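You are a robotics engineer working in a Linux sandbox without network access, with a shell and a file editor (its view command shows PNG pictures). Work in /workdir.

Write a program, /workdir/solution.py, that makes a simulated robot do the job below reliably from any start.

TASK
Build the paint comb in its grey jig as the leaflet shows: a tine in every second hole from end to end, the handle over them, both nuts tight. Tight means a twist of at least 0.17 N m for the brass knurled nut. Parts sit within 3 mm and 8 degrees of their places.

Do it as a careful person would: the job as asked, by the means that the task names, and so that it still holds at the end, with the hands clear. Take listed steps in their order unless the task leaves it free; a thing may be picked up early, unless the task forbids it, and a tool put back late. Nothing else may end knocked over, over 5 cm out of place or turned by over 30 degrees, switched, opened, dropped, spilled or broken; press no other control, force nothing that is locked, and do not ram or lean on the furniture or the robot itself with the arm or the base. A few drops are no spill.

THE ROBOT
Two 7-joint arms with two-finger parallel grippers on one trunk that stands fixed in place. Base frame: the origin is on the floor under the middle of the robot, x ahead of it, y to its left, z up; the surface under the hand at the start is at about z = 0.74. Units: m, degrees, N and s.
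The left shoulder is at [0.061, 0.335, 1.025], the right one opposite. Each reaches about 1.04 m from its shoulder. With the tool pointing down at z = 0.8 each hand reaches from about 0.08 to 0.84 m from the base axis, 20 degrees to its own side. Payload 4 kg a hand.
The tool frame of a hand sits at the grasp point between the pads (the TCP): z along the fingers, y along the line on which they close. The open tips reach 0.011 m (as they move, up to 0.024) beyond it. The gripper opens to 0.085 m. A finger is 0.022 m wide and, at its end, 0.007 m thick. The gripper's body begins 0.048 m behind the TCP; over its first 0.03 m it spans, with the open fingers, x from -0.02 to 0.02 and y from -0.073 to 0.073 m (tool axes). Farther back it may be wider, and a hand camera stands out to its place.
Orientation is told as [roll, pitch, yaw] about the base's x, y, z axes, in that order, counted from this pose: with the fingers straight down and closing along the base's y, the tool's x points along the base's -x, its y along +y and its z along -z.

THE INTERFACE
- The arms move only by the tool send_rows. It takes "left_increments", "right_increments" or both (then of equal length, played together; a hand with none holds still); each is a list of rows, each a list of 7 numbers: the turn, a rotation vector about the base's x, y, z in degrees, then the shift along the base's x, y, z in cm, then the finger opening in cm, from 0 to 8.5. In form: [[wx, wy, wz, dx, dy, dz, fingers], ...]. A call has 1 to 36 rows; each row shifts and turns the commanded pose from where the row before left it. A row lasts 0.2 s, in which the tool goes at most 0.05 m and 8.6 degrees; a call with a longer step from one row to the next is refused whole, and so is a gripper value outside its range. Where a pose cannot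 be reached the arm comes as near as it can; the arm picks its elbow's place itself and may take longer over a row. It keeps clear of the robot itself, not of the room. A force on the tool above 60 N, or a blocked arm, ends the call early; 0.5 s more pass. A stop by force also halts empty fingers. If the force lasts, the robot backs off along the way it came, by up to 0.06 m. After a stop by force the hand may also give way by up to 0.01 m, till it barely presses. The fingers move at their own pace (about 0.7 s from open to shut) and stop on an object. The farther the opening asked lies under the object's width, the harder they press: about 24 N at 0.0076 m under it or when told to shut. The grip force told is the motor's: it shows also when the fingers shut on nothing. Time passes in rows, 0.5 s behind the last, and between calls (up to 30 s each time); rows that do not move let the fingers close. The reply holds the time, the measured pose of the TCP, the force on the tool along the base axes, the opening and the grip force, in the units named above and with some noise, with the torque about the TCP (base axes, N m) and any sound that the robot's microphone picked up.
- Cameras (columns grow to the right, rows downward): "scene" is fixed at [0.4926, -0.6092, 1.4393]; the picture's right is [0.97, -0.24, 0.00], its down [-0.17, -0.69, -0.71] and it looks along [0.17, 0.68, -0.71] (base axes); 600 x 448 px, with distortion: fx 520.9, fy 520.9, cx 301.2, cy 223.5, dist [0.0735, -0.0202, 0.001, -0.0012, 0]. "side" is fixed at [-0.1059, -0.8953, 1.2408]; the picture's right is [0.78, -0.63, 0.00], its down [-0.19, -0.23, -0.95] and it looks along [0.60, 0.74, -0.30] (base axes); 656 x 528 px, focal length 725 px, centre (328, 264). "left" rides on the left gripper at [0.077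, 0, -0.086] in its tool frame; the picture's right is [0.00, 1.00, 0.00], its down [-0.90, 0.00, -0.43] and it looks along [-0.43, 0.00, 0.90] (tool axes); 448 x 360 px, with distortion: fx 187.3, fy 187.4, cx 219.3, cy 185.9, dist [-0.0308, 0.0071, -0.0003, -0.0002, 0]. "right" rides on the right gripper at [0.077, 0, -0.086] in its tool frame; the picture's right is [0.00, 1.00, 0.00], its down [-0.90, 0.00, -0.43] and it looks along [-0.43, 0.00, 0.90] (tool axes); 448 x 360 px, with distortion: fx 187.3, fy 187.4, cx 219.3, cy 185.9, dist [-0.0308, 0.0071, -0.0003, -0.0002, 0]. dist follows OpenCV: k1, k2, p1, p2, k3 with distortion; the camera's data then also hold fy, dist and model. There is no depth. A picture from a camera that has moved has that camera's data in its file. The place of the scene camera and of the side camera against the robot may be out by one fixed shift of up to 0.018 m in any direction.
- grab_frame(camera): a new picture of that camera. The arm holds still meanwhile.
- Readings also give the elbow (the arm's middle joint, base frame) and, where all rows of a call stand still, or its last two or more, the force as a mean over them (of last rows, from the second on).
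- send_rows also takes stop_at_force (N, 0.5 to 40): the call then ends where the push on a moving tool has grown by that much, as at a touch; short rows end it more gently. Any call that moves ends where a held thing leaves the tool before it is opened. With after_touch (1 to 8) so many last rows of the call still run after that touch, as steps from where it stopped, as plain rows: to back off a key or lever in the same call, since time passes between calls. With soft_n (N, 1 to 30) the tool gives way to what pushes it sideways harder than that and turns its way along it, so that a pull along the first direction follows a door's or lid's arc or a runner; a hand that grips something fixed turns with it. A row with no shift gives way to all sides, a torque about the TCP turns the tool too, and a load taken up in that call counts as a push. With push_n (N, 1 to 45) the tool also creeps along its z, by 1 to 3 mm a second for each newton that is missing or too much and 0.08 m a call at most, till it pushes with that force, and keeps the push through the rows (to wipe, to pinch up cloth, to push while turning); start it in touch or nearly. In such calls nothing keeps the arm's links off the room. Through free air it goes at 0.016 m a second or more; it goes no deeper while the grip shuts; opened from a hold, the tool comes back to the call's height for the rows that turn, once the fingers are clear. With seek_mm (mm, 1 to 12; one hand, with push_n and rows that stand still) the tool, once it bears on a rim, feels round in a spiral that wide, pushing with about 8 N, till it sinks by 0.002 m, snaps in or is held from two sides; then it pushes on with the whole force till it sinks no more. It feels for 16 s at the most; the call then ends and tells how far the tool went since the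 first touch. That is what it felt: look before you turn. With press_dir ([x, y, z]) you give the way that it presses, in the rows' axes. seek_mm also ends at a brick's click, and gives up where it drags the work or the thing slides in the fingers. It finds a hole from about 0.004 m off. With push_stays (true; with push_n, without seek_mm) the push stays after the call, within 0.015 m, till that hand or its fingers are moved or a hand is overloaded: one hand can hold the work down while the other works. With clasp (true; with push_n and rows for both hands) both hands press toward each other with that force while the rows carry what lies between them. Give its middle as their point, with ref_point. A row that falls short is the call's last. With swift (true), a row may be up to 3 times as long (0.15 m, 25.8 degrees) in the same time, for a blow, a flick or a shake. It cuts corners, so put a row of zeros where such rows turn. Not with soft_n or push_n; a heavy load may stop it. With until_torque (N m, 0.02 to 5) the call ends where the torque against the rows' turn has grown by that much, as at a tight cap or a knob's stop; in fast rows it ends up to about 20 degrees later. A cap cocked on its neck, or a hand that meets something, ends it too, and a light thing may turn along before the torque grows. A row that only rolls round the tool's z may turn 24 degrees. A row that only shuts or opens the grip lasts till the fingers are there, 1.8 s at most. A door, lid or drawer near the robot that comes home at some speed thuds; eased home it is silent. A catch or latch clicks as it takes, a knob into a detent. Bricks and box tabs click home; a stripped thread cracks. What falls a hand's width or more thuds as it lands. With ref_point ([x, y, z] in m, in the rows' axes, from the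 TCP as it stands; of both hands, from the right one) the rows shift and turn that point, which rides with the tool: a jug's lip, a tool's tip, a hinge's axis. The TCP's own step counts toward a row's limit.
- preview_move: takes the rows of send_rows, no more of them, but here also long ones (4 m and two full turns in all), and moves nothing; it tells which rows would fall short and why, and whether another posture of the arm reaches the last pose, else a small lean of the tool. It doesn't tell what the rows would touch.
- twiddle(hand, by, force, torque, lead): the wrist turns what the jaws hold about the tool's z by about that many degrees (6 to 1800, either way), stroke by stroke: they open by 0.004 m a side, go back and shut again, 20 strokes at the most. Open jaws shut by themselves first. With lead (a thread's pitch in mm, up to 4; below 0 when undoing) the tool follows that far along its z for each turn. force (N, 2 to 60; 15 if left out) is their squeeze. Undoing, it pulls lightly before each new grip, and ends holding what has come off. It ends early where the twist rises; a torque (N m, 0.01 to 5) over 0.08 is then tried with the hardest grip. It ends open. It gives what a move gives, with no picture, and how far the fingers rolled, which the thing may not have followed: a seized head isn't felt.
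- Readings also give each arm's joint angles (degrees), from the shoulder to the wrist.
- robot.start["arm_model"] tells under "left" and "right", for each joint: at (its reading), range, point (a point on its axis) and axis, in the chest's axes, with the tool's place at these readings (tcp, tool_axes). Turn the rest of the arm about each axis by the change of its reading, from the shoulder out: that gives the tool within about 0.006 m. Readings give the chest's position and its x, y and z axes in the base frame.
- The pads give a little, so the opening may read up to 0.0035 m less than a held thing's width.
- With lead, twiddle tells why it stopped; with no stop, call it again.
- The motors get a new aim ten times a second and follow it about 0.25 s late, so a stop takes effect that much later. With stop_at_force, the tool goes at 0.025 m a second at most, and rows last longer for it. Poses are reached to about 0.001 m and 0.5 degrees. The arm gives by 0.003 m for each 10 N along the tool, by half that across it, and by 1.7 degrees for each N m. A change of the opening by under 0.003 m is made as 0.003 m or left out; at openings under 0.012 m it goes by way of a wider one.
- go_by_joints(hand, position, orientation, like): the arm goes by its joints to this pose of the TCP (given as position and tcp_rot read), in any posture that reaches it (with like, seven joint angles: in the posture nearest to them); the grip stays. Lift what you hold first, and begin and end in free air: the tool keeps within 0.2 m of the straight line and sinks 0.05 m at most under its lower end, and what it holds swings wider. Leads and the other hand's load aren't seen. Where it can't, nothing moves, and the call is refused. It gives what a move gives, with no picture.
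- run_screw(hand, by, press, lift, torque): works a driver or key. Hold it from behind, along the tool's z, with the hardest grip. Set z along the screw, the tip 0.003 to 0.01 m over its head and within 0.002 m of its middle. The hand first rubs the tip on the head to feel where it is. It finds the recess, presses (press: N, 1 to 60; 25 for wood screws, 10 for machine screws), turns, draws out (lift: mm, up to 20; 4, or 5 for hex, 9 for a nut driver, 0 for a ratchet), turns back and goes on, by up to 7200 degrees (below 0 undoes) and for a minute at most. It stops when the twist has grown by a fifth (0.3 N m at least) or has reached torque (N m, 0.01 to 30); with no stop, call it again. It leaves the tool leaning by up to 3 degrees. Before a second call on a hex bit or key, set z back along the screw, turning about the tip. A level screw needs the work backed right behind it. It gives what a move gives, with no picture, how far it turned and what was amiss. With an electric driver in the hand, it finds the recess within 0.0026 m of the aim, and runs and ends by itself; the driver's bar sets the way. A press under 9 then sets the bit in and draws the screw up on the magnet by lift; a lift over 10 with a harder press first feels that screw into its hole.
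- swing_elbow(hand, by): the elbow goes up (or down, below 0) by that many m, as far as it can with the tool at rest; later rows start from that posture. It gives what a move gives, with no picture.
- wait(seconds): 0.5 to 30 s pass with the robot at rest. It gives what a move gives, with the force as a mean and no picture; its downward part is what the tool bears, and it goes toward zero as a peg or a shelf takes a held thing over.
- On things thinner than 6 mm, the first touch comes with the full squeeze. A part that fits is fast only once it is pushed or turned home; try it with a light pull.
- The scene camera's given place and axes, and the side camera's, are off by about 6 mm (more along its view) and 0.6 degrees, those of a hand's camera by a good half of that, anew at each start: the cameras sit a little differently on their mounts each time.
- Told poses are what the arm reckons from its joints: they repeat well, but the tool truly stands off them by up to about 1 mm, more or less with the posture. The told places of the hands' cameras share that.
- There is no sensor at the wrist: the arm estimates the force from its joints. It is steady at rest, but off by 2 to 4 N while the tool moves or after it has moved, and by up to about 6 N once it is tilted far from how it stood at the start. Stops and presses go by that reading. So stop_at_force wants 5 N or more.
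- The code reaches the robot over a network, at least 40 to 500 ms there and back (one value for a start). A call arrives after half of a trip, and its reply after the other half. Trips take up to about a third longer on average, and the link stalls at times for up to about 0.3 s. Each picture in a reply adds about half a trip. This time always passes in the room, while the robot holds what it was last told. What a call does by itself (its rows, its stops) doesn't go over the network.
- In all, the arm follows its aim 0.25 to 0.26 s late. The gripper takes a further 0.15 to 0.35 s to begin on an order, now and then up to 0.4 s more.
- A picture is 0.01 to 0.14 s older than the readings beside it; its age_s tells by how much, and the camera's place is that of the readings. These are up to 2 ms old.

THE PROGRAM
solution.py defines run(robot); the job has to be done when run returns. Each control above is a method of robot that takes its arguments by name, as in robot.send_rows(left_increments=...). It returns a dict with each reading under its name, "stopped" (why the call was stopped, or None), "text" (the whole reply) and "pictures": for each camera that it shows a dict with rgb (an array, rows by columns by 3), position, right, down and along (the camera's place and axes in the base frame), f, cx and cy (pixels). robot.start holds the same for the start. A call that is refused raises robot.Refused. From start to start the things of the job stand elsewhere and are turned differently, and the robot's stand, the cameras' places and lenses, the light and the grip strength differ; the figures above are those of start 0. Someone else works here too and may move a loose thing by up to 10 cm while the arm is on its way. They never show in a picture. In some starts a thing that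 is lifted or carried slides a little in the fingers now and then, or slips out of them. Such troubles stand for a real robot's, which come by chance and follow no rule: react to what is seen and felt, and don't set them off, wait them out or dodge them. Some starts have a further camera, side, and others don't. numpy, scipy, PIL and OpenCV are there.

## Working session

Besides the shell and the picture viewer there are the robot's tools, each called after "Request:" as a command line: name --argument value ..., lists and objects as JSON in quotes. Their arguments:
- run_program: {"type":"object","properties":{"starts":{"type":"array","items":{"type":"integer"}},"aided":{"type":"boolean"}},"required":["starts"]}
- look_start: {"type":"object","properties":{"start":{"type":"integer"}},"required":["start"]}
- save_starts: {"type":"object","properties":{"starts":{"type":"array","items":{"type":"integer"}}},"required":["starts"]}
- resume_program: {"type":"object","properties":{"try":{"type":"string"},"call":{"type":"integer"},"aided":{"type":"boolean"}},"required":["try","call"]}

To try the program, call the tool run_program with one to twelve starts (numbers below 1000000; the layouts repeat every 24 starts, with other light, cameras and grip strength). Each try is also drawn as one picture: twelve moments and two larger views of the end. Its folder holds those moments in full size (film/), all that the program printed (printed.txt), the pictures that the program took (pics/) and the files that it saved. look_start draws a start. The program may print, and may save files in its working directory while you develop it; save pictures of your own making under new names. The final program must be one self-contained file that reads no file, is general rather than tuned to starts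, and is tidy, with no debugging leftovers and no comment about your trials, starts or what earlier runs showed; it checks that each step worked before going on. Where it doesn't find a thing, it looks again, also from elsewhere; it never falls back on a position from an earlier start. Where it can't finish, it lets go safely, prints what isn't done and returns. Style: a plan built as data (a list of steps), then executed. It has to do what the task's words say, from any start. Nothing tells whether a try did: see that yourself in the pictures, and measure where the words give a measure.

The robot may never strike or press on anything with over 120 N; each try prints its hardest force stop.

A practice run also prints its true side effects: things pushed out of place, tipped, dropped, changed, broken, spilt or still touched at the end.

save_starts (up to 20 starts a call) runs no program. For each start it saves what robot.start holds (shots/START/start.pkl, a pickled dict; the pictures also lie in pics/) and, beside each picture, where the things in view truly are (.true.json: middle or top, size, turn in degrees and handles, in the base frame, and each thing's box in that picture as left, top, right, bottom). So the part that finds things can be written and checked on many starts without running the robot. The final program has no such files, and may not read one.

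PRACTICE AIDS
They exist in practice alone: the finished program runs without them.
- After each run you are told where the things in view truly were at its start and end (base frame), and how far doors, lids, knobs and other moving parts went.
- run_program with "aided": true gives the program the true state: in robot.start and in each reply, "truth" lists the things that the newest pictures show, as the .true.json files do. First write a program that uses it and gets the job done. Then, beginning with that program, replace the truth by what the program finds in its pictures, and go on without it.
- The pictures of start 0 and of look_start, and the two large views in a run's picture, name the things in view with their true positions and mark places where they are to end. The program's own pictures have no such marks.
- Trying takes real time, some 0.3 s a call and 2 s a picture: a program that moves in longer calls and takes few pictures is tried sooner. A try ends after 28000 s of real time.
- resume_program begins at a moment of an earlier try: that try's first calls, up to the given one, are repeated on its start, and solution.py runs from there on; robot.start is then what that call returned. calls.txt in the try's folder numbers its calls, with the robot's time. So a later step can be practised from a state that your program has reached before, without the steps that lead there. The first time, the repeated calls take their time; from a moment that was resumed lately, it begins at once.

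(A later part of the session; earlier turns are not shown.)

```bash
cd /workdir; cat src/a_geo.py; cat src/c_hand.py
```

```text
"""Builds the paint comb in its jig: the bar, five tines, the handle and two nuts.

Poses are 4 x 4 matrices in the base frame, lengths are in metres and angles in degrees.
The frame of a hand sits at the TCP, with z towards the wrist, y along the line on which
the fingers close and x away from the camera. The frame of a thing sits under its middle,
with x along its length; that of a tine sits under its head.
"""
import copy
from contextlib import suppress
from dataclasses import dataclass, replace
from functools import lru_cache
from itertools import product
from math import acos, asin, atan2, cos, degrees, hypot, radians, sin, tan

import cv2
import numpy as np
from scipy import fft, ndimage
from scipy.spatial import ConvexHull, cKDTree
from scipy.spatial.transform import Rotation


# ------------------------------------------------------------------ geometry

def frame(position=(0, 0, 0), yaw=0.0, lean=0.0, roll=0.0):
    """A pose; with a positive lean a hand's fingers point forwards, along its x."""
    (cy, sy), (cl, sl), (cr, sr) = ((cos(radians(angle)), sin(radians(angle))) for angle in (yaw, lean, roll))
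    return np.array([[cy * cl, -cy * sl * sr - sy * cr, sy * sr - cy * sl * cr, position[0]],
                     [sy * cl, cy * cr - sy * sl * sr, -sy * sl * cr - cy * sr, position[1]],
                     [sl, cl * sr, cl * cr, position[2]],
                     [0, 0, 0, 1.0]])


def shift(x=0.0, y=0.0, z=0.0):
    return frame((x, y, z))


def raised(pose, height):
    return shift(z=height) @ pose


def angles(pose):
    """Yaw, lean and roll of a pose."""
    return np.degrees([atan2(pose[1, 0], pose[0, 0]), atan2(pose[2, 0], hypot(*pose[:2, 0])), atan2(*pose[2, 1:3])])


def bearing(vector):
    return degrees(atan2(vector[1], vector[0]))


def nudge(step):
    """The small motion given by a shift and a rotation vector in radians."""
    pose = np.eye(4)
    pose[:3, :3] = cv2.Rodrigues(np.array(step[3:], float))[0]
    pose[:3, 3] = step[:3]
    return pose


def inverse(pose):
    return np.linalg.inv(pose)


def apply(pose, points):
    return np.asarray(points, float) @ pose[:3, :3].T + pose[:3, 3]


def apart(one, other):
    """The level distance between two poses."""
    return float(np.linalg.norm(one[:2, 3] - other[:2, 3]))


def turn_between(one, other):
    return degrees(acos(np.clip((np.sum(one[:3, :3] * other[:3, :3]) - 1) / 2, -1, 1)))


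def tilt(pose):
    return degrees(acos(np.clip(pose[2, 2], -1, 1)))


def wrap(angle, period=360.0):
    return (angle + period / 2) % period - period / 2


def longest_direction(points, weights=None):
    return np.linalg.eigh(np.cov(np.transpose(points), aweights=weights))[1][:, -1]


def leeway(x, y, z, roll=0.0, lean=0.0, yaw=0.0):
    """How far a pose may be out along and about its own axes, in millimetres and degrees."""
    return np.r_[np.array([x, y, z]) / 1000, np.radians([roll, lean, yaw])]


def ramp(value, low, high):
    return np.clip((value - low) / (high - low), 0, 1)


def box(xs, ys, zs):
    return np.array([(x, y, z) for x in xs for y in ys for z in zs], float)


def drum(radius, zs, x=0.0):
    turn = np.linspace(0, 2 * np.pi, 20, endpoint=False)
    return np.array([(x + radius * np.cos(a), radius * np.sin(a), z) for a in turn for z in zs])


def span(half):
    return -half, half


# ------------------------------------------------------------------ the things

TABLE = 0.740
BOARD = TABLE + 0.009
NEAR_EDGE = 0.345             # nothing is laid on the table nearer to the robot than this
BEHIND_JIG = 0.13             # nor farther behind the jig's middle, where the leaflet stands
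RACK_HEIGHT = 0.050
POCKET_FLOOR = 0.052          # over the table
POCKET_DEPTH = 0.009
BAR_HEIGHT = 0.016
HOLE_PITCH = 0.0175
STUD_PLACES = (-0.094, 0.094)
STUD_HEIGHT = 0.031
SHAFT = 0.048
HEAD_HEIGHT = 0.011
LYING_TILT = 84.5             # of a tine that lies on its head's rim and its tip
LYING_HEIGHT = 0.0068         # of the middle of its head then
PLATE_HEIGHT = 0.019          # of the handle, where the nuts bear
NUT_HEIGHT = 0.011
THREAD_PITCH = 0.001
THREAD_LENGTH = 0.006         # from where a nut first rests down to the handle


@dataclass(frozen=True)
class Grip:
    """A place on a thing for the fingers."""
    centre: tuple
    axis: int                 # the axis of the thing along which they close; on round things 1 is any across its z
    width: float
    depth: float              # how far the fingertips go past the centre
    cost: float = 0.0


@dataclass(frozen=True, eq=False)
class Model:
    name: str
    tint: str                 # the colour class of its surface
    solids: tuple             # convex pieces, as their corners
    plan: tuple               # length and width seen from above, and the height of that outline
    levels: tuple             # the heights at which it stands upright, the likeliest first
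    freedom: np.ndarray       # how far it may be from a first guess
    least_score: float
    count: int = 1
    rods: tuple = ()          # thin steel parts, which its silhouette leaves out: x, radius and the ends' heights
    holes: tuple = ()
    bore: float = 0.0
    grips: tuple = ()

    @property
    def is_round(self):
        return self.plan[0] == self.plan[1]

    @property
    def middle(self):
        return np.array([0, 0, max(solid[:, 2].max() for solid in self.solids) / 2])

    def placed(self, pose):
        rods = [drum(radius, heights, x) for x, radius, heights in self.rods]
        return [apply(pose, solid) for solid in (*self.solids, *rods)]

    def moved(self, pose):
        return replace(self, solids=tuple(apply(pose, solid) for solid in self.solids), rods=(),
                       holes=tuple(apply(pose, hole) for hole in self.holes))


JIG = Model("jig", "dark",
            (box(span(0.135), span(0.05), (0, 0.010)),
             *(box((s * 0.0875, s * 0.1158), span(0.0205), (0.010, POCKET_FLOOR + POCKET_DEPTH)) for s in (-1, 1))),
            (0.27, 0.10, 0.010), (TABLE,), leeway(10, 10, 0, 0, 0, 4), 0.6)
BAR = Model("bar", "beech", (box(span(0.11), span(0.014), (0, BAR_HEIGHT)),),
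            (0.22, 0.030, 0.012), (BOARD, TABLE), leeway(10, 10, 5, 0, 1.5, 4), 0.55,
            rods=tuple((x, 0.003, (BAR_HEIGHT, BAR_HEIGHT + STUD_HEIGHT)) for x in STUD_PLACES),
            holes=tuple((k * HOLE_PITCH, 0, BAR_HEIGHT) for k in range(-4, 5)), bore=0.0044,
            grips=tuple(Grip((x, 0, 0.008), axis, width, depth, 400 * abs(x)) for x in (0, -0.03, 0.03, -0.06, 0.06)
                        for axis, width, depth in ((1, 0.028, 0.004), (2, BAR_HEIGHT, 0.001))))
HANDLE = Model("handle", "teal",
               (box(span(0.1098), span(0.0138), (HEAD_HEIGHT, PLATE_HEIGHT)),
                box(span(0.042), span(0.0077), (PLATE_HEIGHT, 0.0442)),
                *(box((s * 0.082, s * 0.1098), span(0.0138), (0, HEAD_HEIGHT)) for s in (-1, 1))),
               (0.22, 0.030, 0.017), (BOARD, TABLE), leeway(10, 10, 5, 0, 2.5, 4), 0.55,
               holes=tuple((x, 0, PLATE_HEIGHT) for x in STUD_PLACES), bore=0.007,
               grips=(Grip((0, 0, 0.0316), 1, 0.018, 0.0086),
                      *(Grip((x, 0, 0.0278), 2, 0.0335, 0.003, 400 * abs(x)) for x in (0, -0.028, 0.028)),
                      *(Grip((x, 0, 0.015), 1, 0.028, 0.004, 40 + 400 * abs(x)) for x in (0, -0.06, 0.06))))
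RACK = Model("rack", "beech", (box(span(0.11), span(0.011), (0, RACK_HEIGHT)),),
             (0.22, 0.030, 0.040), (BOARD,), leeway(10, 10, 0, 0, 0, 4), 0.5)
TINE = Model("tine", "green", (drum(0.0063, (0, HEAD_HEIGHT)),),
             (0.014, 0.014, 0.0055), (BOARD + RACK_HEIGHT, TABLE + POCKET_FLOOR + BAR_HEIGHT), leeway(5, 5, 0), 0.6,
             count=5, rods=((0, 0.002, (-SHAFT, 0)),),
             grips=(Grip((0, 0, 0.0055), 1, 0.013, 0.0038), Grip((0, 0, -0.0185), 2, SHAFT + HEAD_HEIGHT, 0.0032, 170)))
NUT = Model("nut", "brass", (drum(0.0123, (0, NUT_HEIGHT)),),
            (0.026, 0.026, 0.0055), (BOARD, TABLE), leeway(5, 5, 0), 0.6, count=2,
            grips=(Grip((0, 0, 0.0055), 1, 0.0245, 0.0035),))
STUD = Model("stud", "not teal", (drum(0.003, (0, STUD_HEIGHT - PLATE_HEIGHT)),),
             (0.006, 0.006, 0.012), (), leeway(2.5, 2.5, 0), 0.5)
OTHER_FACE = frame((0, 0, NUT_HEIGHT), roll=180)


def on_clear_table(pose):
    """Whether a thing lies on the strip of bare table in front of the robot."""
    return pose[0, 3] < 0.425 and pose[2, 3] < TABLE + 0.015


@lru_cache(maxsize=64)
def filling(model):
    """Points that fill a thing."""
    points = []
    for solid in model.placed(np.eye(4)):
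        low, high = solid.min(0), solid.max(0)
        inside = box(*(np.linspace(a, b, int((b - a) / 0.008) + 2) for a, b in zip(low, high)))
        if len(solid) > 8:
            out = inside[:, :2] - (low + high)[:2] / 2
            inside[:, :2] -= out * (1 - (high - low)[0] / np.maximum(2 * np.hypot(*out.T), (high - low)[0]))[:, None]
        points.append(inside)
    return np.vstack(points)


# ------------------------------------------------------------------ the gripper

def fingertip(opening):
    """How far the fingertips reach beyond the TCP."""
    return np.sqrt(0.0568 ** 2 - (opening / 2 - 0.00545) ** 2) - 0.032


def finger_solids(opening):
    """The fingers and their links, as convex pieces in the frame of the hand."""
    tip, half = -fingertip(opening), opening / 2
    solids = [box(span(0.02), span(0.04), (0.055, 0.08))]
    for s in (-1, 1):
        pad = box(span(0.011), (s * half, s * (half + 0.007)), (tip, tip + 0.038))
        back = box(span(0.008), (s * (half + 0.007), s * (half + 0.018)), (tip + 0.014, tip + 0.05))
        joint = box(span(0.0195), (s * (half + 0.003), s * (half + 0.016)), (tip + 0.044, tip + 0.06))
        link = box(span(0.014), (s * (half + 0.016), s * (half + 0.036)), (tip + 0.046, tip + 0.06))
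        knuckle = box(span(0.0195), (s * 0.010, s * (0.045 + half / 2)), (0.066, 0.08))
        solids += [np.vstack([pad, back]), np.vstack([joint, link, knuckle])]
    return solids


@lru_cache
def gripper_hulls(opening):
    body = box(span(0.045), span(0.045), (0.08, 0.25))
    camera = box((-0.105, -0.04), span(0.045), (0.072, 0.125))
    return [(solid, np.unique(ConvexHull(solid).equations.round(6), axis=0))
            for solid in finger_solids(opening) + [body, camera]]


def lowest(solids):
    return min(solid[:, 2].min() for solid in solids)


def underside(hand_pose, opening):
    """The height of the gripper's lowest point."""
    return lowest(apply(hand_pose, solid) for solid, _ in gripper_hulls(opening))


def clearance(hand_pose, opening, points):
    """The distance from the gripper to the nearest of the points, up to a centimetre; those under it do not count."""
    local = apply(inverse(hand_pose), points[points[:, 2] > underside(hand_pose, opening) - 0.001])
    local = local[(abs(local[:, 1]) < 0.09) & (abs(local[:, 0] + 0.03) < 0.085)]
    return min((faces[:, :3] @ local.T + faces[:, 3:]).max(0).min(initial=0.01) for _, faces in gripper_hulls(opening))


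@lru_cache(maxsize=None)
def grasp(grip, lean):
    """The pose of a leaning hand, counted from a grip's centre, which lies midway between the pads' edges."""
    slope = max(tan(radians(abs(lean))), 1e-6)
    ahead = (min(grip.depth / slope, 0.022 * hypot(1, slope) - grip.depth * slope) - grip.depth * slope) / 2
    sign = 1 if lean > 0 else -1
    return frame((-sign * ahead, 0, -grip.depth), lean=lean) @ shift(sign * 0.011, 0, fingertip(grip.width))


# ------------------------------------------------------------------ moving

class Setback(Exception):
    """Something went wrong that another attempt may put right."""


class Slip(Setback):
    def __init__(self, model, pose):
        super().__init__(f"the {model.name} slipped out of the fingers")
        self.model, self.pose = model, pose


class Hand:
    """One arm. Its aim is the commanded x, y, z, yaw, lean and roll, with the yaw not wrapped."""

    REACH = 0.718             # from the shoulder to the wrist
    WRIST = 0.3095            # from the wrist to the TCP
    POSTURE = [0, 30, 0, 90, 0, 70, 0]
    GRID = np.array([0.001, 0.001, 0.001, 0.5, 0.5, 0.5])

    def __init__(self, robot, side):
        self.robot, self.side, self.reading = robot, side, robot.start
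        self.outwards = 1 if side == "left" else -1
        self.shoulder = np.array([0.061, 0.335 * self.outwards, 1.025])
        roll_axis = robot.start["arm_model"][side]["axis"][-1][2]
        self.winding = -np.sign(roll_axis * self.read("joint angles")[-1])
        self.opening = 0.085
        self.mount = np.eye(4)
        self.load = self.held = None          # the model in the fingers, and its pose in the hand's frame
        self.width = 0.0                      # at which the fingers last stopped
        self.asked = []                       # steep poses, and whether the arm can take them up
        self.aim = np.zeros(6)
        self.resync()

    def read(self, name):
        return self.reading[f"{self.side}_{name}"]

    @property
    def pose(self):
        roll, pitch, yaw = self.read("tcp_rot")
        return frame(self.read("position"), yaw, -pitch, roll)

    @property
    def aimed(self):
        return frame(self.aim[:3], *self.aim[3:])

    @property
    def is_wound_up(self):
        """Whether the shoulder or the wrist has swung through to its other side, where the joints soon run out."""
        joints = self.read("joint angles")
        return min(joints[1], joints[5]) < 0 or max(abs(joints[0]), abs(joints[4])) > 95

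    def look(self):
        picture = self.robot.grab_frame(camera=self.side)["pictures"][self.side]
        return View(picture, self.pose, self.read("grip_width"), self.mount)

    def examine(self):
        """Measures whether the load has slid in the fingers. Returns the view, with the load left out."""
        view = self.look()
        if self.load:
            before = self.pose @ self.held
            freedom = leeway(0, 0.5, 4) if self.load.is_round else leeway(5, 0.7, 3, 0, 4, 0.7)
            pose, score = recheck(view, self.load, before, freedom)
            trace("held", self.load.name, brief(inverse(before) @ pose), round(score, 2), "abs", brief(inverse(self.pose) @ pose)) #DBG
            view.items.append((self.load, pose, "%.2f" % score)) #DBG
            seen = inverse(self.pose) @ pose
            if score > 0.35 and (pose[2, 3] < before[2, 3] - 0.002 or not self.load.is_round):
                self.held = seen
            elif score > 0.7:
                self.held = shift(y=(seen - self.held)[1, 3]) @ self.held
            view.hide(self.load.placed(self.pose @ self.held))
        return view

    # What the arm can do

    def free_yaw(self, position):
        """The yaw at which the wrist has as much room to roll one way as the other."""
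        return bearing(position[:2] - self.shoulder[:2]) + 180 * self.winding

    def twist(self, pose):
        return wrap(bearing(pose[:2, 0]) - self.free_yaw(pose[:3, 3]) + 10 * self.winding) - 10 * self.winding

    def shortfall(self, pose, spare=0.0):
        """The level shift that would bring a pose within reach, with so much to spare."""
        arm = pose[:3, 3] + self.WRIST * pose[:3, 2] - self.shoulder
        level = hypot(*arm[:2])
        excess = max(level + spare - max(self.REACH ** 2 - arm[2] ** 2, 0) ** 0.5, 0)
        return arm * (1, 1, 0) * -excess / level

    def reaches(self, pose):
        return not self.shortfall(pose).any() and abs(self.twist(pose)) < 152

    def nearest(self, pose):
        return shift(*self.shortfall(pose)) @ pose

    def manages(self, pose):
        """Asks the robot whether the arm can go from here to a pose, unless it has asked about one much like it."""
        for other, answer in self.asked:
            if apart(pose, other) < 0.03 and turn_between(pose, other) < (3 if answer else 12):
                return answer
        way = [self.nearest(frame(point[:3], *point[3:])) for point in np.linspace(self.aim, self.aim_for(pose), 17)]
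        rows = [self.row(before, after) for before, after in zip(way, way[1:])]
        text = self.robot.preview_move(**{f"{self.side}_increments": rows})["text"]
        trace("preview", self.side, brief(pose), text[:230]) #DBG
        self.asked.append((pose, "fall short" not in text))
        return self.asked[-1][1]

    # Rows and calls

    def resync(self, slack=0.0):
        """Takes over those parts of the measured pose that are off by more than slack steps of the grid.

        Returns the largest of these errors.
        """
        error = np.r_[self.pose[:3, 3], angles(self.pose)] - self.aim
        error[3] = wrap(error[3])
        steps = np.round(error / self.GRID) * (abs(error / self.GRID) > slack)
        self.aim = self.aim + steps * self.GRID
        return abs(steps).max()

    def aim_for(self, pose):
        aim = np.r_[pose[:3, 3], self.free_yaw(pose[:3, 3]) + self.twist(pose), angles(pose)[1:]]
        return np.round(aim / self.GRID) * self.GRID

    def row(self, before, after, share=1.0):
        turn = Rotation.from_matrix(after[:3, :3] @ before[:3, :3].T).as_rotvec(degrees=True)
        return (share * np.r_[turn, 100 * (after - before)[:3, 3]]).tolist() + [100 * float(self.opening)]

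    def rows_to(self, pose, pace=0.04, keep_in_reach=False):
        goal = self.aim_for(pose)
        change = goal - self.aim
        distance = np.linalg.norm(change[:3])
        only_rolls = distance < 0.003 and not goal[4:].any() and not self.aim[4:].any()
        most_turn = 20 if only_rolls else 8.4
        count = int(np.ceil(max(distance / pace, np.linalg.norm(change[3:]) / most_turn) - 1e-6))
        way = [frame(point[:3], *point[3:]) for point in np.linspace(self.aim, goal, count + 1)]
        if keep_in_reach:
            way[1:-1] = [self.nearest(point) for point in way[1:-1]]
        rows = []
        for before, after in zip(way, way[1:]):
            parts = 1 + int(max(turn_between(before, after) / (most_turn + 0.1),
                                np.linalg.norm((after - before)[:3, 3]) / 0.049))
            rows += [self.row(before, after, 1 / parts)] * parts
        self.aim = goal
        return rows

    def still(self, count=1):
        return [[0.0] * 6 + [100 * float(self.opening)]] * count

    def send(self, rows, **options):
        """Plays rows. Returns whether they were stopped."""
        for first in range(0, len(rows), 36):
            self.reading = self.robot.send_rows(**{f"{self.side}_increments": rows[first:first + 36]}, **options)
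            trace_call(self, len(rows[first:first + 36]), options) #DBG
            stopped = self.reading["stopped"]
            if stopped:
                self.resync()
            empty = self.read("grip_width") < (self.width + self.opening) / 2 or "left the" in (stopped or "")
            if self.load and empty:
                model, self.load = self.load, None
                raise Slip(model, self.pose @ self.held)
            if stopped:
                return True
        return False

    def run(self, rows):
        if self.send(rows):
            raise Setback(f"the {self.side} arm was stopped: {self.reading['stopped']}")

    # Motions

    def move(self, pose, pace=0.04):
        """A straight move through free air that comes to rest on the pose."""
        for _ in range(3):
            self.run(self.rows_to(pose, pace) + self.still(2))
            error = self.resync(np.array([0.75, 0.75, 1.5, 1.5, 1.3, 1.3]))
            if not error:
                return
        if error > 3:
            raise Setback(f"the {self.side} arm fell short")

    def hang(self, pose):
        """How far the gripper and its load reach under the TCP."""
        solids = self.load.placed(pose @ self.held) if self.load else []
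        return pose[2, 3] - min([underside(pose, self.opening)] + [lowest([solid]) for solid in solids])

    def travel(self, pose, opening=None, over=0.90):
        """Goes to a pose, or as near as it reaches, with the gripper and its load passing over a height."""
        way = [self.aimed, pose, pose]
        if apart(self.aimed, pose) > 0.02 or turn_between(self.aimed, pose) > 20:
            if not self.load and underside(self.aimed, self.opening) < TABLE + POCKET_FLOOR:
                self.back_off(0.06)         # the fingers may be under something
            cruise = over + max(self.hang(self.aimed), self.hang(pose))
            way[:2] = [raised(end, max(cruise - end[2, 3], 0)) for end in (self.aimed, pose)]
        rows = []
        for point in way:
            rows += self.rows_to(self.nearest(point), keep_in_reach=True)
            self.opening = self.opening if opening is None else opening
        self.run(rows + self.still(2))
        self.resync(2.0)

    def feel(self, pose, pace=0.002, force=6):
        """Moves down to a pose unless something is in the way. Returns the height left."""
        for _ in range(4):
            before = self.pose[2, 3]
            stopped = self.send(self.rows_to(pose, pace), stop_at_force=force)
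            if not stopped or before - self.pose[2, 3] < 0.001:
                break
        return self.pose[2, 3] - pose[2, 3]

    def rise(self, height, pace=0.015):
        self.run(self.rows_to(raised(self.aimed, height), pace))

    def back_off(self, distance):
        self.run(self.rows_to(self.nearest(self.aimed @ shift(z=distance)), 0.015))

    def shut_on(self, grip):
        """Shuts the fingers. Returns whether they stopped at the grip's width."""
        self.opening = max(grip.width - 0.010, 0.0)
        self.run(self.still())
        self.width = self.read("grip_width")
        return -0.003 < self.width - grip.width < 0.005

    def release(self, play=0.008):
        self.load = None
        self.opening = min(self.width + play, 0.085)
        self.run(self.still())

    def lookouts(self):
        """Poses from which the camera overlooks the table."""
        for x, y in ((0.59, 0.36), (0.56, 0.10), (0.56, 0.62), (0.42, 0.25)) if self.side == "left" else \
                ((0.58, -0.15), (0.54, 0.08), (0.58, -0.36), (0.42, -0.10)):
            position = np.array([x, y, 1.05])
            yield frame(position, self.free_yaw(position) - 155 * self.winding)

    def circle(self, around, stations):
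        """Views of a place. A station is the wrist's twist, how far the TCP is ahead, its height and its lean."""
        if self.twist(self.aimed) * self.winding > 0:
            stations = stations[::-1]
        views = []
        for twist, ahead, height, lean in stations:
            place = frame((*around[:2, 3], height), self.free_yaw(around[:3, 3]) + twist * self.winding)
            self.travel(place @ frame((ahead, 0, 0), lean=lean), 0.085, 0.87)
            views.append(self.look())
        return views

    def park(self):
        """Takes the hand away from the table, and the arm back into its usual posture."""
        position = np.array([0.41, 0.48 * self.outwards, 1.02])
        pose = frame(position, self.free_yaw(position) + np.clip(self.twist(self.pose), -120, 120))
        if np.linalg.norm(self.aim[:3] - position) > 0.01:
            self.travel(pose)
        if self.is_wound_up:
            with suppress(self.robot.Refused):
                self.reading = self.robot.go_by_joints(hand=self.side, position=position.tolist(), like=self.POSTURE,
                                                       orientation=[0, 0, float(angles(pose)[0])])
                trace("unwound", self.side, self.read("joint angles"), self.reading["text"][:200]) #DBG
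                self.aim = self.aim_for(pose)
                self.asked.clear()
```

```bash
cd /workdir; cat src/d_plan.py; sed -n 1,330p src/e_job.py
```

```text
# ------------------------------------------------------------------ choosing grips

PLAY = 0.014                  # how much wider than a thing the fingers come down on it
STEEPEST = 71                 # tilt of a hand
UNTURNED = 200                # the cost of laying a thing down as it hangs
FINGERTIPS = Grip((0, 0, 0), 1, 0.0, 0.0001)


def probes(step_x, step_y, count):
    """Offsets on a grid, the nearest first; those along x count as nearer."""
    grid = sorted(product(range(-5, 6), range(-3, 4)), key=lambda k: k[0] ** 2 + 3 * k[1] ** 2)
    return [shift(i * step_x, j * step_y) for i, j in grid[:count]]


@dataclass(frozen=True)
class Fitting:
    """How a part goes into its seat."""
    entry: float              # how far it is lowered past the rim
    fall: float               # how far it falls from there when it is let go
    slack: float              # by how much the lowering may stop short
    spots: list               # where it is tried, counted from the seat


FITTINGS = {BAR: Fitting(POCKET_DEPTH, 0, 0.0035, probes(0.002, 0.0013, 15)),
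            TINE: Fitting(SHAFT - 0.012, 0.012, 0.024, probes(0.0014, 0.0013, 33)),
            HANDLE: Fitting(STUD_HEIGHT, 0, 0.005, probes(0.002, 0.0013, 15)),
            NUT: Fitting(0.0035, 0.0025, 0.002, probes(0.0015, 0.0015, 24))}


@dataclass
class Hold:
    """A way to take a thing."""
    cost: float
    hand: Hand
    grip: Grip
    opening: float
    pose: np.ndarray          # of the hand


def steepness(pose):
    return tilt(pose) / 2 + (tilt(pose) / 15) ** 2


def holds(hand, model, thing):
    """The ways to take a thing as it lies. A round one may be taken askew; it then turns in the fingers."""
    for grip in model.grips:
        across = model.is_round and grip.axis == 1
        if across:
            lines = [frame(yaw=bearing(thing[:2, 2]) + turn)[:3, 1] for turn in range(0, 360, 15)]
        elif model.is_round:
            lines = [frame(yaw=bearing(thing[:2, 2]) + turn)[:3, 1] for turn in (90, 270) if abs(thing[2, 2]) < 0.4]
        else:
            lines = [sign * thing[:3, grip.axis] for sign in (1, -1)]
        for line in lines:
            skew = abs(line @ thing[:3, 2]) * across
            if skew < 0.8 and abs(line[2]) < 0.75:
                base = frame(apply(thing, grip.centre), bearing(line) - 90, 0, degrees(asin(line[2])))
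                cost = grip.cost + (30 + 100 * skew) * (skew > 0.1)
                for lean in range(-70, 66, 5):
                    pose = base @ grasp(grip, lean)
                    for play in (PLAY, PLAY / 2, PLAY * 2)[:3 if skew > 0.1 else 2]:
                        yield Hold(cost + steepness(pose) + max(lean, 0) / 2 + 500 * abs(play - PLAY), hand, grip,
                                   round(grip.width + play, 3), pose)


def in_hand(model, thing, hand_pose):
    """A thing's pose in a hand's frame; a round thing is counted as spun till its y or x is along the hand's y or z."""
    held = inverse(hand_pose) @ thing
    spin = bearing(held[1, :2]) - 90 if abs(held[1, 2]) < 0.1 else bearing(held[2, :2])
    return held @ frame(yaw=spin) if model.is_round else held


def stance(hand, pose, opening, rise, points):
    """The cost of having a hand at a pose, and rising from there, among these points of things."""
    if tilt(pose) > STEEPEST or not (hand.reaches(pose) and hand.reaches(raised(pose, rise))):
        return np.inf
    room = 1000 * clearance(pose, opening, points)
    strain = 1000 * np.linalg.norm(hand.shortfall(raised(pose, rise), spare=0.008))
    return (hand.twist(pose) / 50) ** 2 + 0.25 * (10 - room) ** 2 + 0.3 * strain ** 2 if room > 1 else np.inf


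def seatings(model, seat, held):
    """The poses, with their costs, in which a thing that is held so can be let go in its seat."""
    if abs(held[1, 2]) > 0.1:
        return []
    turns = range(0, 360, 15 if model.is_round else 180)
    poses = [raised(seat, FITTINGS[model].fall) @ frame(yaw=turn) for turn in turns]
    return [(steepness(pose @ inverse(held)), pose) for pose in poses if tilt(pose @ inverse(held)) < 52]


def restings(model, held, opening, work, points):
    """The poses, with their costs, in which a thing that is held so can be let go on the table near the robot.

    A tine is laid across the robot's front. Other things are stood upright, or tipped so that they fall upright;
    one that is upside down is first turned onto its side.
    """
    if model is TINE:
        attitudes = [(0, frame(lean=sign * LYING_TILT)) for sign in (1, -1)]
    elif model is NUT:
        attitudes = [(abs(tip), frame(lean=tip)) for tip in (*range(-30, 31, 5), -95, 95)]
    else:
        attitudes = [(abs(tip), frame(roll=tip)) for tip in (*range(-40, 41, 5), -125, 125)]
    choices = []
    for cost, attitude in attitudes + [(UNTURNED, shift(*-held[:3, 3]) @ held)]:
        hand_pose = attitude @ inverse(held)
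        bottom = lowest(model.placed(attitude))
        drop = max(bottom - underside(hand_pose, opening), 0)
        if tilt(hand_pose) < STEEPEST:
            middle = apply(attitude, filling(model).mean(0))
            cost += 3000 * drop + steepness(hand_pose) / 2
            choices.append((cost, shift(*-middle[:2], drop - bottom) @ attitude))
    plan, goals = cKDTree(points[points[:, 2] > BOARD, :2]), []
    for (cost, pose), yaw in product(sorted(choices, key=lambda choice: choice[0])[:2],
                                     range(90, 450, 180 if model is TINE else 45)):
        pose = frame(yaw=yaw) @ pose
        footprint = apply(pose, filling(model))[:, :2]
        for aside in (0, -0.07, 0.07, -0.14, 0.14):
            spot = np.array([max(0.40, NEAR_EDGE - footprint[:, 0].min()), work[1, 3] + aside])
            room = 1000 * plan.query(footprint + spot, distance_upper_bound=0.06)[0].min()
            if room > 10:
                goals.append((cost + 50 * abs(aside) + 0.01 * max(60 - room, 0) ** 2, shift(*spot, TABLE) @ pose))
    return goals


def escapes(model, thing, work, points):
    """Level shifts that take a thing away from the others, the least crowded way first."""
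    body = apply(thing, filling(model))
    others = cKDTree(points[points[:, 2] > body[:, 2].min() + 0.002])

    def crowding(way):
        distances = others.query(body + np.linspace(0.2, 1, 5)[:, None, None] * way, distance_upper_bound=0.05)[0]
        return np.exp(-distances / 0.008).mean(1).max() + 0.1 * np.exp(-distances[-1] / 0.02).mean()

    ways = [length * frame(yaw=yaw)[:3, 0] for length in (0.04, 0.07) for yaw in range(0, 360, 20)]
    least, most = NEAR_EDGE - body[:, 0].min(), max(work[0, 3] + BEHIND_JIG - body[:, 0].max(), 0)
    return sorted((way for way in ways if least < way[0] < most), key=crowding)


def touches(hands, model, thing, points):
    """Hands and the poses, the best first, in which their shut fingertips rest on the top of a thing."""
    body = apply(thing, filling(model))
    top = body[body[:, 2] > body[:, 2].max() - 0.0025]
    inner = top[np.argsort(np.linalg.norm(top - body.mean(0), axis=1))[:max(len(top) // 4, 5)]]
    spot = np.r_[inner.mean(0)[:2], body[:, 2].max()]
    poses = [frame(spot, yaw) @ grasp(FINGERTIPS, lean) for yaw in range(0, 360, 15) for lean in range(-70, 31, 10)]
    options = [(steepness(pose) + stance(hand, pose, 0.0, 0.02, points), hand, pose)
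               for hand, pose in product(hands, poses)]
    return [(hand, pose) for cost, hand, pose in sorted(options, key=lambda option: option[0]) if cost < np.inf]
# ------------------------------------------------------------------ the job

JIG_SEAT = shift(z=-POCKET_FLOOR)
TIGHT = (0.21, 0.18)          # N m: the twist that a nut has to stand at first, and if the fingers keep sliding on it
STROKES = ((0, 280), (-8, 120), (-12, 120), (-16, 120), (-20, 120), (-25, 100), (-30, 80))   # a hand's lean and sweep
CALIBRATING = ((-125, 0, 0.90, 20), (-45, 0.07, 0.93, -20), (35, 0, 0.89, 0), (110, 0.05, 0.94, 0))
SURVEYING = tuple((twist, -0.075, 0.89, 0) for twist in (-135, -45, 45, 135))


def aligned(pose, like):
    """The same lie of a thing that looks alike from both ends, with the heading nearer to another pose's."""
    return pose if pose[:3, 0] @ like[:3, 0] >= 0 else pose @ frame(yaw=180)


def agrees(one, other, distance, turn):
    return apart(one, other) < distance and turn_between(one, other) < turn


def in_seat(model, pose, seat):
    off = inverse(seat) @ aligned(pose, seat)
    ends = np.zeros((1, 3)) if model.is_round else np.outer(STUD_PLACES, (1, 0, 0))
    aside = 0.006 if model is NUT else 0.0035
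    return np.all(abs(apply(off, ends) - ends) < (aside, aside, 0.0035)) and tilt(off) < 10


class Job:
    """Knows where the things are. The work is the bar's seat in the jig; all other seats are counted from it."""

    def __init__(self, robot):
        self.robot = robot
        self.hands = {side: Hand(robot, side) for side in ("left", "right")}
        self.hand = None          # the hand that is out over the table
        self.work = None
        self.fitted = []          # models and their seats
        self.loose = {model: [] for model in (BAR, HANDLE, RACK, TINE, NUT)}
        self.lost = {}            # for a model, a place that wants a close look
        self.boards = np.zeros((1, 3))   # points of the boards, which hinder a grip on what has fallen beside them
        self.failed = []          # poses of a hand at which a grip came to nothing

    def use(self, hand):
        """Takes the other hand out of the way."""
        if hand is not self.hand:
            next(other for other in self.hands.values() if other is not hand).park()
            self.hand = hand
        return hand

    def things(self, but=()):
        things = [(model, pose) for model, poses in self.loose.items() for pose in poses
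                  if not any(pose is other for other in but)]
        if self.work is not None:
            things += [(model, self.work @ seat) for model, seat in [(JIG, JIG_SEAT)] + self.fitted]
        return things

    def points(self, but=()):
        return np.vstack([apply(pose, filling(model)) for model, pose in self.things(but)] + [self.boards])

    def skyline(self):
        """A height at which a load passes over everything."""
        return self.points()[:, 2].max() + 0.015

    def forget(self, model, thing):
        self.loose[model] = [pose for pose in self.loose[model] if pose is not thing]

    def recover(self, trouble):
        for hand in self.hands.values():
            hand.resync()
        if isinstance(trouble, Slip):
            self.lost[trouble.model] = trouble.pose

    def unwind(self):
        for hand in self.hands.values():
            if hand.is_wound_up:
                hand.park()

    # Finding the loose things

    def calibrate(self, hand, model, things):
        """Finds how a camera sits on its hand, from four views of these things. Returns the views, if they agree."""
        middle = frame(np.mean([pose[:3, 3] for pose in things], axis=0))
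        views = hand.circle(middle, CALIBRATING)
        things, sightings = find(views[0], model, middle, 0.2) or things, []
        marks = [(0, 0, model.plan[2])] if model.is_round else np.linspace(model.holes[0], model.holes[-1], 3)
        for view, (number, thing) in product(views, enumerate(things)):
            pose, score = refit(view, model, thing, 1.4 * model.freedom)
            view.items.append((model, pose, "%.2f" % score)) #DBG
            if score > 0.45:
                sightings.append((view, number, view.project(apply(pose, marks))))
        if len({view for view, _, _ in sightings}) < len(views):
            trace("sightings", len(sightings)) #DBG
            return None
        mount, things, miss = adjust_mount(things, leeway(20, 20, 10, 0, 2, 5), marks, sightings)
        level = min(model.levels, key=lambda level: abs(level - things[0][2, 3]))
        if all(abs(thing[2, 3] - level) < 0.004 and tilt(thing) < 1 for thing in things):
            things = [frame((*thing[:2, 3], level), angles(thing)[0]) for thing in things]
            mount, _, miss = adjust_mount(things, leeway(20, 20, 0.5, 0, 0.2, 5), marks, sightings)
        trace("mount", hand.side, brief(mount), round(miss, 2), len(sightings), model.name, brief(things[0])) #DBG
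        if miss > 0.7:
            return None
        hand.mount = mount
        for view in views:
            view.remount(mount)
        return views

    def take_stock(self, views, model, place):
        """Brings what is known of one kind of thing round a place up to date. Returns whether none is missing."""
        before, wanted = self.loose[model], model.count - sum(other is model for other, _ in self.fitted)
        others = cKDTree(self.points(before))
        fits = []
        for pose, score in locate(views, model, place, 0.22, self.things(before)):
            if model is NUT and apart(pose, place) < 0.03 and pose[:3, 2] @ place[:3, 2] < 0:
                pose = pose @ OTHER_FACE    # its faces look alike, so it is taken to lie as it was let go
            if lowest(model.placed(pose)) < BOARD + 0.008 or others.query(apply(pose, filling(model)))[0].min() < 0.01:
                fits.append((pose, score - 0.08 * sum(apart(pose, missed) < 0.03 for missed in self.failed)))
        outer = [pose for pose in before if apart(pose, place) > 0.12]
        unmoved = [pose for pose in outer if any(apart(pose, other) < 0.01 for other, _ in fits)]
        fits = [(pose, score) for pose, score in fits if all(apart(pose, other) > 0.01 for other in unmoved)]
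        unseen = [pose for pose in outer if not any(pose is other for other in unmoved)]
        self.loose[model] = (unmoved + distinct(model, fits) + unseen)[:wanted]
        complete = len(self.loose[model]) == wanted
        vague = [pose for pose, score in fits if score > (model.least_score if complete else 0.35)
                 and apart(pose, place) > 0.07 and (score < 0.75 or tilt(pose) > 5)]
        if vague:
            self.lost[model] = min(vague, key=lambda pose: apart(pose, place))
        racked = [pose[:3, 3] for pose in self.loose[TINE] if abs(pose[2, 3] - TINE.levels[0]) < 0.004]
        if len(racked) == TINE.count:
            self.loose[RACK] = [frame((*np.mean(racked, 0)[:2], BOARD), bearing(longest_direction(racked)))]
        trace("stock", model.name, [brief(pose) for pose in self.loose[model]], "vague" * len(vague)) #DBG
        return complete

    def search(self, model):
        """Looks from four sides where a thing was lost, and then at other places till none is missing."""
        start = self.lost.get(model, self.work)
        places = sorted((frame((x, y, TABLE)) for x in (0.45, 0.69) for y in (-0.27, 0, 0.27, 0.54)),
                        key=lambda place: -apart(place, start))
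        for _ in range(10):
            if model not in self.lost and not places:
                break
            place = self.lost[model] if model in self.lost else places.pop()
            hand = min(self.hands.values(),
                       key=lambda hand: apart(place, frame(hand.shoulder)) - 0.08 * (hand is self.hand))
            views = self.use(hand).circle(place, SURVEYING)
            self.lost.pop(model, None)
            self.boards = np.unique(np.vstack([self.boards, board_points(views, place)]), axis=0)
            if self.take_stock(views, model, place) and model not in self.lost:
                break
        if not self.loose[model]:
            self.failed.clear()
            raise Setback(f"no {model.name} was found")

    # Finding the work

    def long_parts(self):
        """The jig and the topmost long part in it, with their seats."""
        return [(JIG, JIG_SEAT)] + [part for part in self.fitted if not part[0].is_round][-1:]

    def fit_work(self, view, guess, freedom, coming=()):
        """Fits the work as a whole and then by its top. Returns its pose, a score and whether the top was seen well."""
        solids = [solid for model, seat in (*self.fitted, *coming) for solid in model.placed(guess @ seat)]
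        sights = []
        for model, seat in self.long_parts():
            top = model.placed(guess @ seat)[0][:, 2].max()
            above = [solid for solid in solids if not (model is HANDLE and np.ptp(solid, axis=0).max() > 0.05)]
            sights.append((view.without(above, top + 0.002), model.moved(seat)))
        pose, score = fit(sights, guess, freedom)
        finer, agreement = fit(sights[-1:], pose, leeway(1, 1, 0, 0, 0, 0.5))
        view.items += [(model, finer @ seat, "%.2f/%.2f" % (score, agreement)) for model, seat in self.long_parts()] #DBG
        if score > 0.35: trace("work", brief(finer), round(score, 2), round(agreement, 2), brief(inverse(guess) @ finer)) #DBG
        return (finer, score, True) if agreement > 0.5 else (pose, score, False)

    def spot_work(self, view, around, radius, coming):
        """Looks for the work within a radius of a pose. Returns whether it was seen."""
        guesses = [] if self.work is None else [self.work]
        for model, seat in self.long_parts():
            for pose in candidates(view, model, TABLE + POCKET_FLOOR + seat[2, 3], around[:2, 3], radius):
                outwards = frame(yaw=bearing(pose[:3, 3] - self.hands["left"].shoulder))
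                guess = aligned(pose, outwards if self.work is None else self.work) @ inverse(seat)
                guesses.append(self.fit_work(view, guess, JIG.freedom, coming)[0])
        fits = [self.fit_work(view, guess, JIG.freedom, coming) for guess in guesses if guess[0, 3] > NEAR_EDGE]
        pose, score, _ = max(fits, key=lambda entry: entry[1], default=(None, 0, False))
        if score > JIG.least_score:
            self.work = pose
        return score > JIG.least_score

    def scan_for_work(self, coming):
        """Looks from above, and then from one place after another, till the work is seen."""
        hand = self.hand
        ways = [(hand, pose) for pose in hand.lookouts()]
        ways.insert(0, (hand, frame((hand.aim[0] - 0.05, hand.aim[1], 1.0), angles(ways[0][1])[0])))
        if not hand.load:
            ways += [(other, pose) for other in self.hands.values() if other is not hand for pose in other.lookouts()]
        for hand, pose in ways:
            self.use(hand).travel(pose, None if hand.load else 0.085)
            if self.spot_work(hand.examine(), hand.pose, 0.4, coming):
                return
        raise Setback("the jig was not found")

    def across_work(self, hand):
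        """A pose from which the camera sees the work from end to end, also past a long load."""
        poses = [frame((*self.work[:2, 3], 0.95), angles(self.work)[0] + turn) @ shift(0.05) for turn in (-90, 90)]
        return min((pose for pose in poses if abs(hand.twist(pose)) < 150),
                   key=lambda pose: abs(hand.twist(pose) - hand.twist(hand.pose))
                   + 3000 * np.linalg.norm(hand.shortfall(pose)))

    def find_work(self, coming=()):
        """Finds the work afresh, till a view across it shows it where it was last seen."""
        hand = self.hand
        for _ in range(4):
            before = self.work
            if before is not None:
                self.use(hand).travel(self.across_work(hand))
                if self.spot_work(hand.examine(), before, 0.13, coming):
                    if agrees(self.work, before, 0.03, 15):
                        return
                    continue
            self.scan_for_work(coming)
        raise Setback("the jig was not seen to stand still")

    def visit_work(self, hand, viewpoint, coming=()):
        """Brings the hand to a viewpoint, which depends on the work, and measures the work from there.

        Where the fingers hide too much of it, a view across it that shows it in the same place will do.
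        """
        confirmed = False
        for _ in range(3):
            self.use(hand).travel(viewpoint(), over=self.skyline() if hand.load else 0.87)
            view = hand.examine()
            pose, score, exact = self.fit_work(view, self.work, leeway(3, 3, 0, 0, 0, 1), coming)
            if score > 0.4 and agrees(pose, self.work, 0.006 if exact else 0.009, 2.5):
                if exact and self.fitted:   # from so near, the bare jig shows only one of its ends
                    self.work = pose
                return view
            if confirmed:
                return view
            before = self.work
            self.find_work(coming)
            confirmed = agrees(self.work, before, 0.004, 2)
        raise Setback("the jig is not where it was seen")

    # Planning

    def manages(self, hand, pose):
        _, lean, roll = angles(pose)
        return -37 < lean < 15 and abs(roll) < 15 or self.use(hand).manages(pose)

    def ending(self, hand, model, held, width, seat, points, limit=np.inf):
        """The cost and the pose of the best way to let go of a load in a seat or, with no seat, on the table."""
        opening = round(width + PLAY, 3)
        if seat is None:
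            goals, rise = restings(model, held, opening, self.work, points), 0.03
        else:
            goals, rise = seatings(model, self.work @ seat, held), FITTINGS[model].entry + 0.01
        goals = [(cost + stance(hand, pose @ inverse(held), opening, rise, points), pose)
                 for cost, pose in goals if cost < limit]
        return next(((cost, pose) for cost, pose in sorted(goals, key=lambda goal: goal[0])
                     if cost < limit and self.manages(hand, pose @ inverse(held))), (np.inf, None))

    def plan(self, model, thing, seat):
        """The best hold on a thing with which it can be brought to a seat or, with no seat, to the table."""
        options = [hold for hand in self.hands.values() for hold in holds(hand, model, thing)]
        for hold in options:
            failures = sum(agrees(hold.pose, pose, 0.03, 30) for pose in self.failed)
            hold.cost += 4 * (hold.hand is not self.hand) + 30 * failures
        there, floor = self.points([thing]), lowest(model.placed(thing))
        here = np.vstack([there, apply(thing, filling(model))])
        best, least, limit, endings = None, np.inf, np.inf, {}
        for hold in sorted(options, key=lambda hold: hold.cost):
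            if hold.cost > limit:
                break
            held = in_hand(model, thing, hold.pose)
            key = hold.hand, tuple(held.round(3).ravel())
            if endings.get(key) == np.inf or underside(hold.pose, hold.opening) < floor + 0.001:
                continue
            cost = hold.cost + stance(hold.hand, hold.pose, hold.opening, FITTINGS[model].entry + 0.02, here)
            if cost < limit:
                if key not in endings:
                    endings[key], _ = self.ending(hold.hand, model, held, hold.grip.width, seat, there,
                                                  least - hold.cost)
                if cost + endings[key] < least and self.manages(hold.hand, hold.pose):
                    best, least = hold, cost + endings[key]
                    limit = min(limit, cost + 10 if seat is None and endings[key] < UNTURNED else least)
        trace("plan", model.name, brief(thing), "relay" * (seat is None), round(least, 1), best and (best.hand.side, brief(best.pose), best.grip.centre)) #DBG
        return best

    def plan_drag(self, model, thing):
        """A hand, its pose on a thing and a shift that brings the thing to where it can be gripped."""
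        def passes(hand, pose, way):
            path = (shift(*share * way) @ pose for share in (0.25, 0.5, 0.75, 1))
            return all(stance(hand, step, 0.0, 0.02, points) < np.inf for step in path) and self.manages(hand, pose)

        points = self.points()
        options = touches(self.hands.values(), model, thing, points)
        for way in escapes(model, thing, self.work, points)[:16]:
            touch = next((touch for touch in options if passes(*touch, way)), None)
            if touch and self.plan(model, shift(*way) @ thing, None):
                return *touch, way
        raise Setback(f"no hand can get at the {model.name}")

    # Handling

    def drag(self, model, thing):
        """Presses the shut fingertips on a thing that cannot be gripped and draws it towards the open."""
        self.forget(model, thing)
        self.lost[model] = thing
        hand, pose, way = self.plan_drag(model, thing)
        trace("drag", model.name, brief(thing), hand.side, brief(pose), np.round(way * 1000)) #DBG
        self.use(hand).travel(raised(pose, 0.005) @ shift(z=0.06), 0.0)
        hand.feel(raised(pose, 0.005), 0.004)
        if 0.001 < hand.feel(raised(pose, -0.008)) < 0.012:
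            hand.resync()
            hand.rise(-0.002)
            hand.send(hand.rows_to(shift(*way) @ hand.aimed, 0.004), stop_at_force=15)
            self.lost[model] = shift(*way / 2) @ thing
        hand.rise(0.006)
        hand.back_off(0.05)
        raise Setback(f"the {model.name} had to be drawn into the open")

    def pick(self, model, thing, hold, trusted):
        """Comes down on a thing, grips and lifts it. One that is not trusted to lie there must be seen first."""
        def sighted(reach, turn):
            view = hand.look().without(others, above=apply(thing, model.middle)[2] + 0.015)
            freedom = leeway(reach, reach, 0) if model.is_round else leeway(reach, reach, reach / 4, 0, 0, turn)
            seen, score = recheck(view, model, pose @ held, freedom)
            trace("sighted", model.name, brief(seen), round(score, 2), "off", brief(inverse(pose) @ seen @ inverse(held))) #DBG
            view.items.append((model, seen, "%.2f" % score)) #DBG
            return seen @ inverse(held) if score > 0.45 and agrees(seen, pose @ held, 0.002 * reach, 3 * turn) else None

        hand, pose, held = self.use(hold.hand), hold.pose, in_hand(model, thing, hold.pose)
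        self.forget(model, thing)
        self.lost[model] = thing
        others = [solid for other, place in self.things() for solid in other.placed(place)]
```

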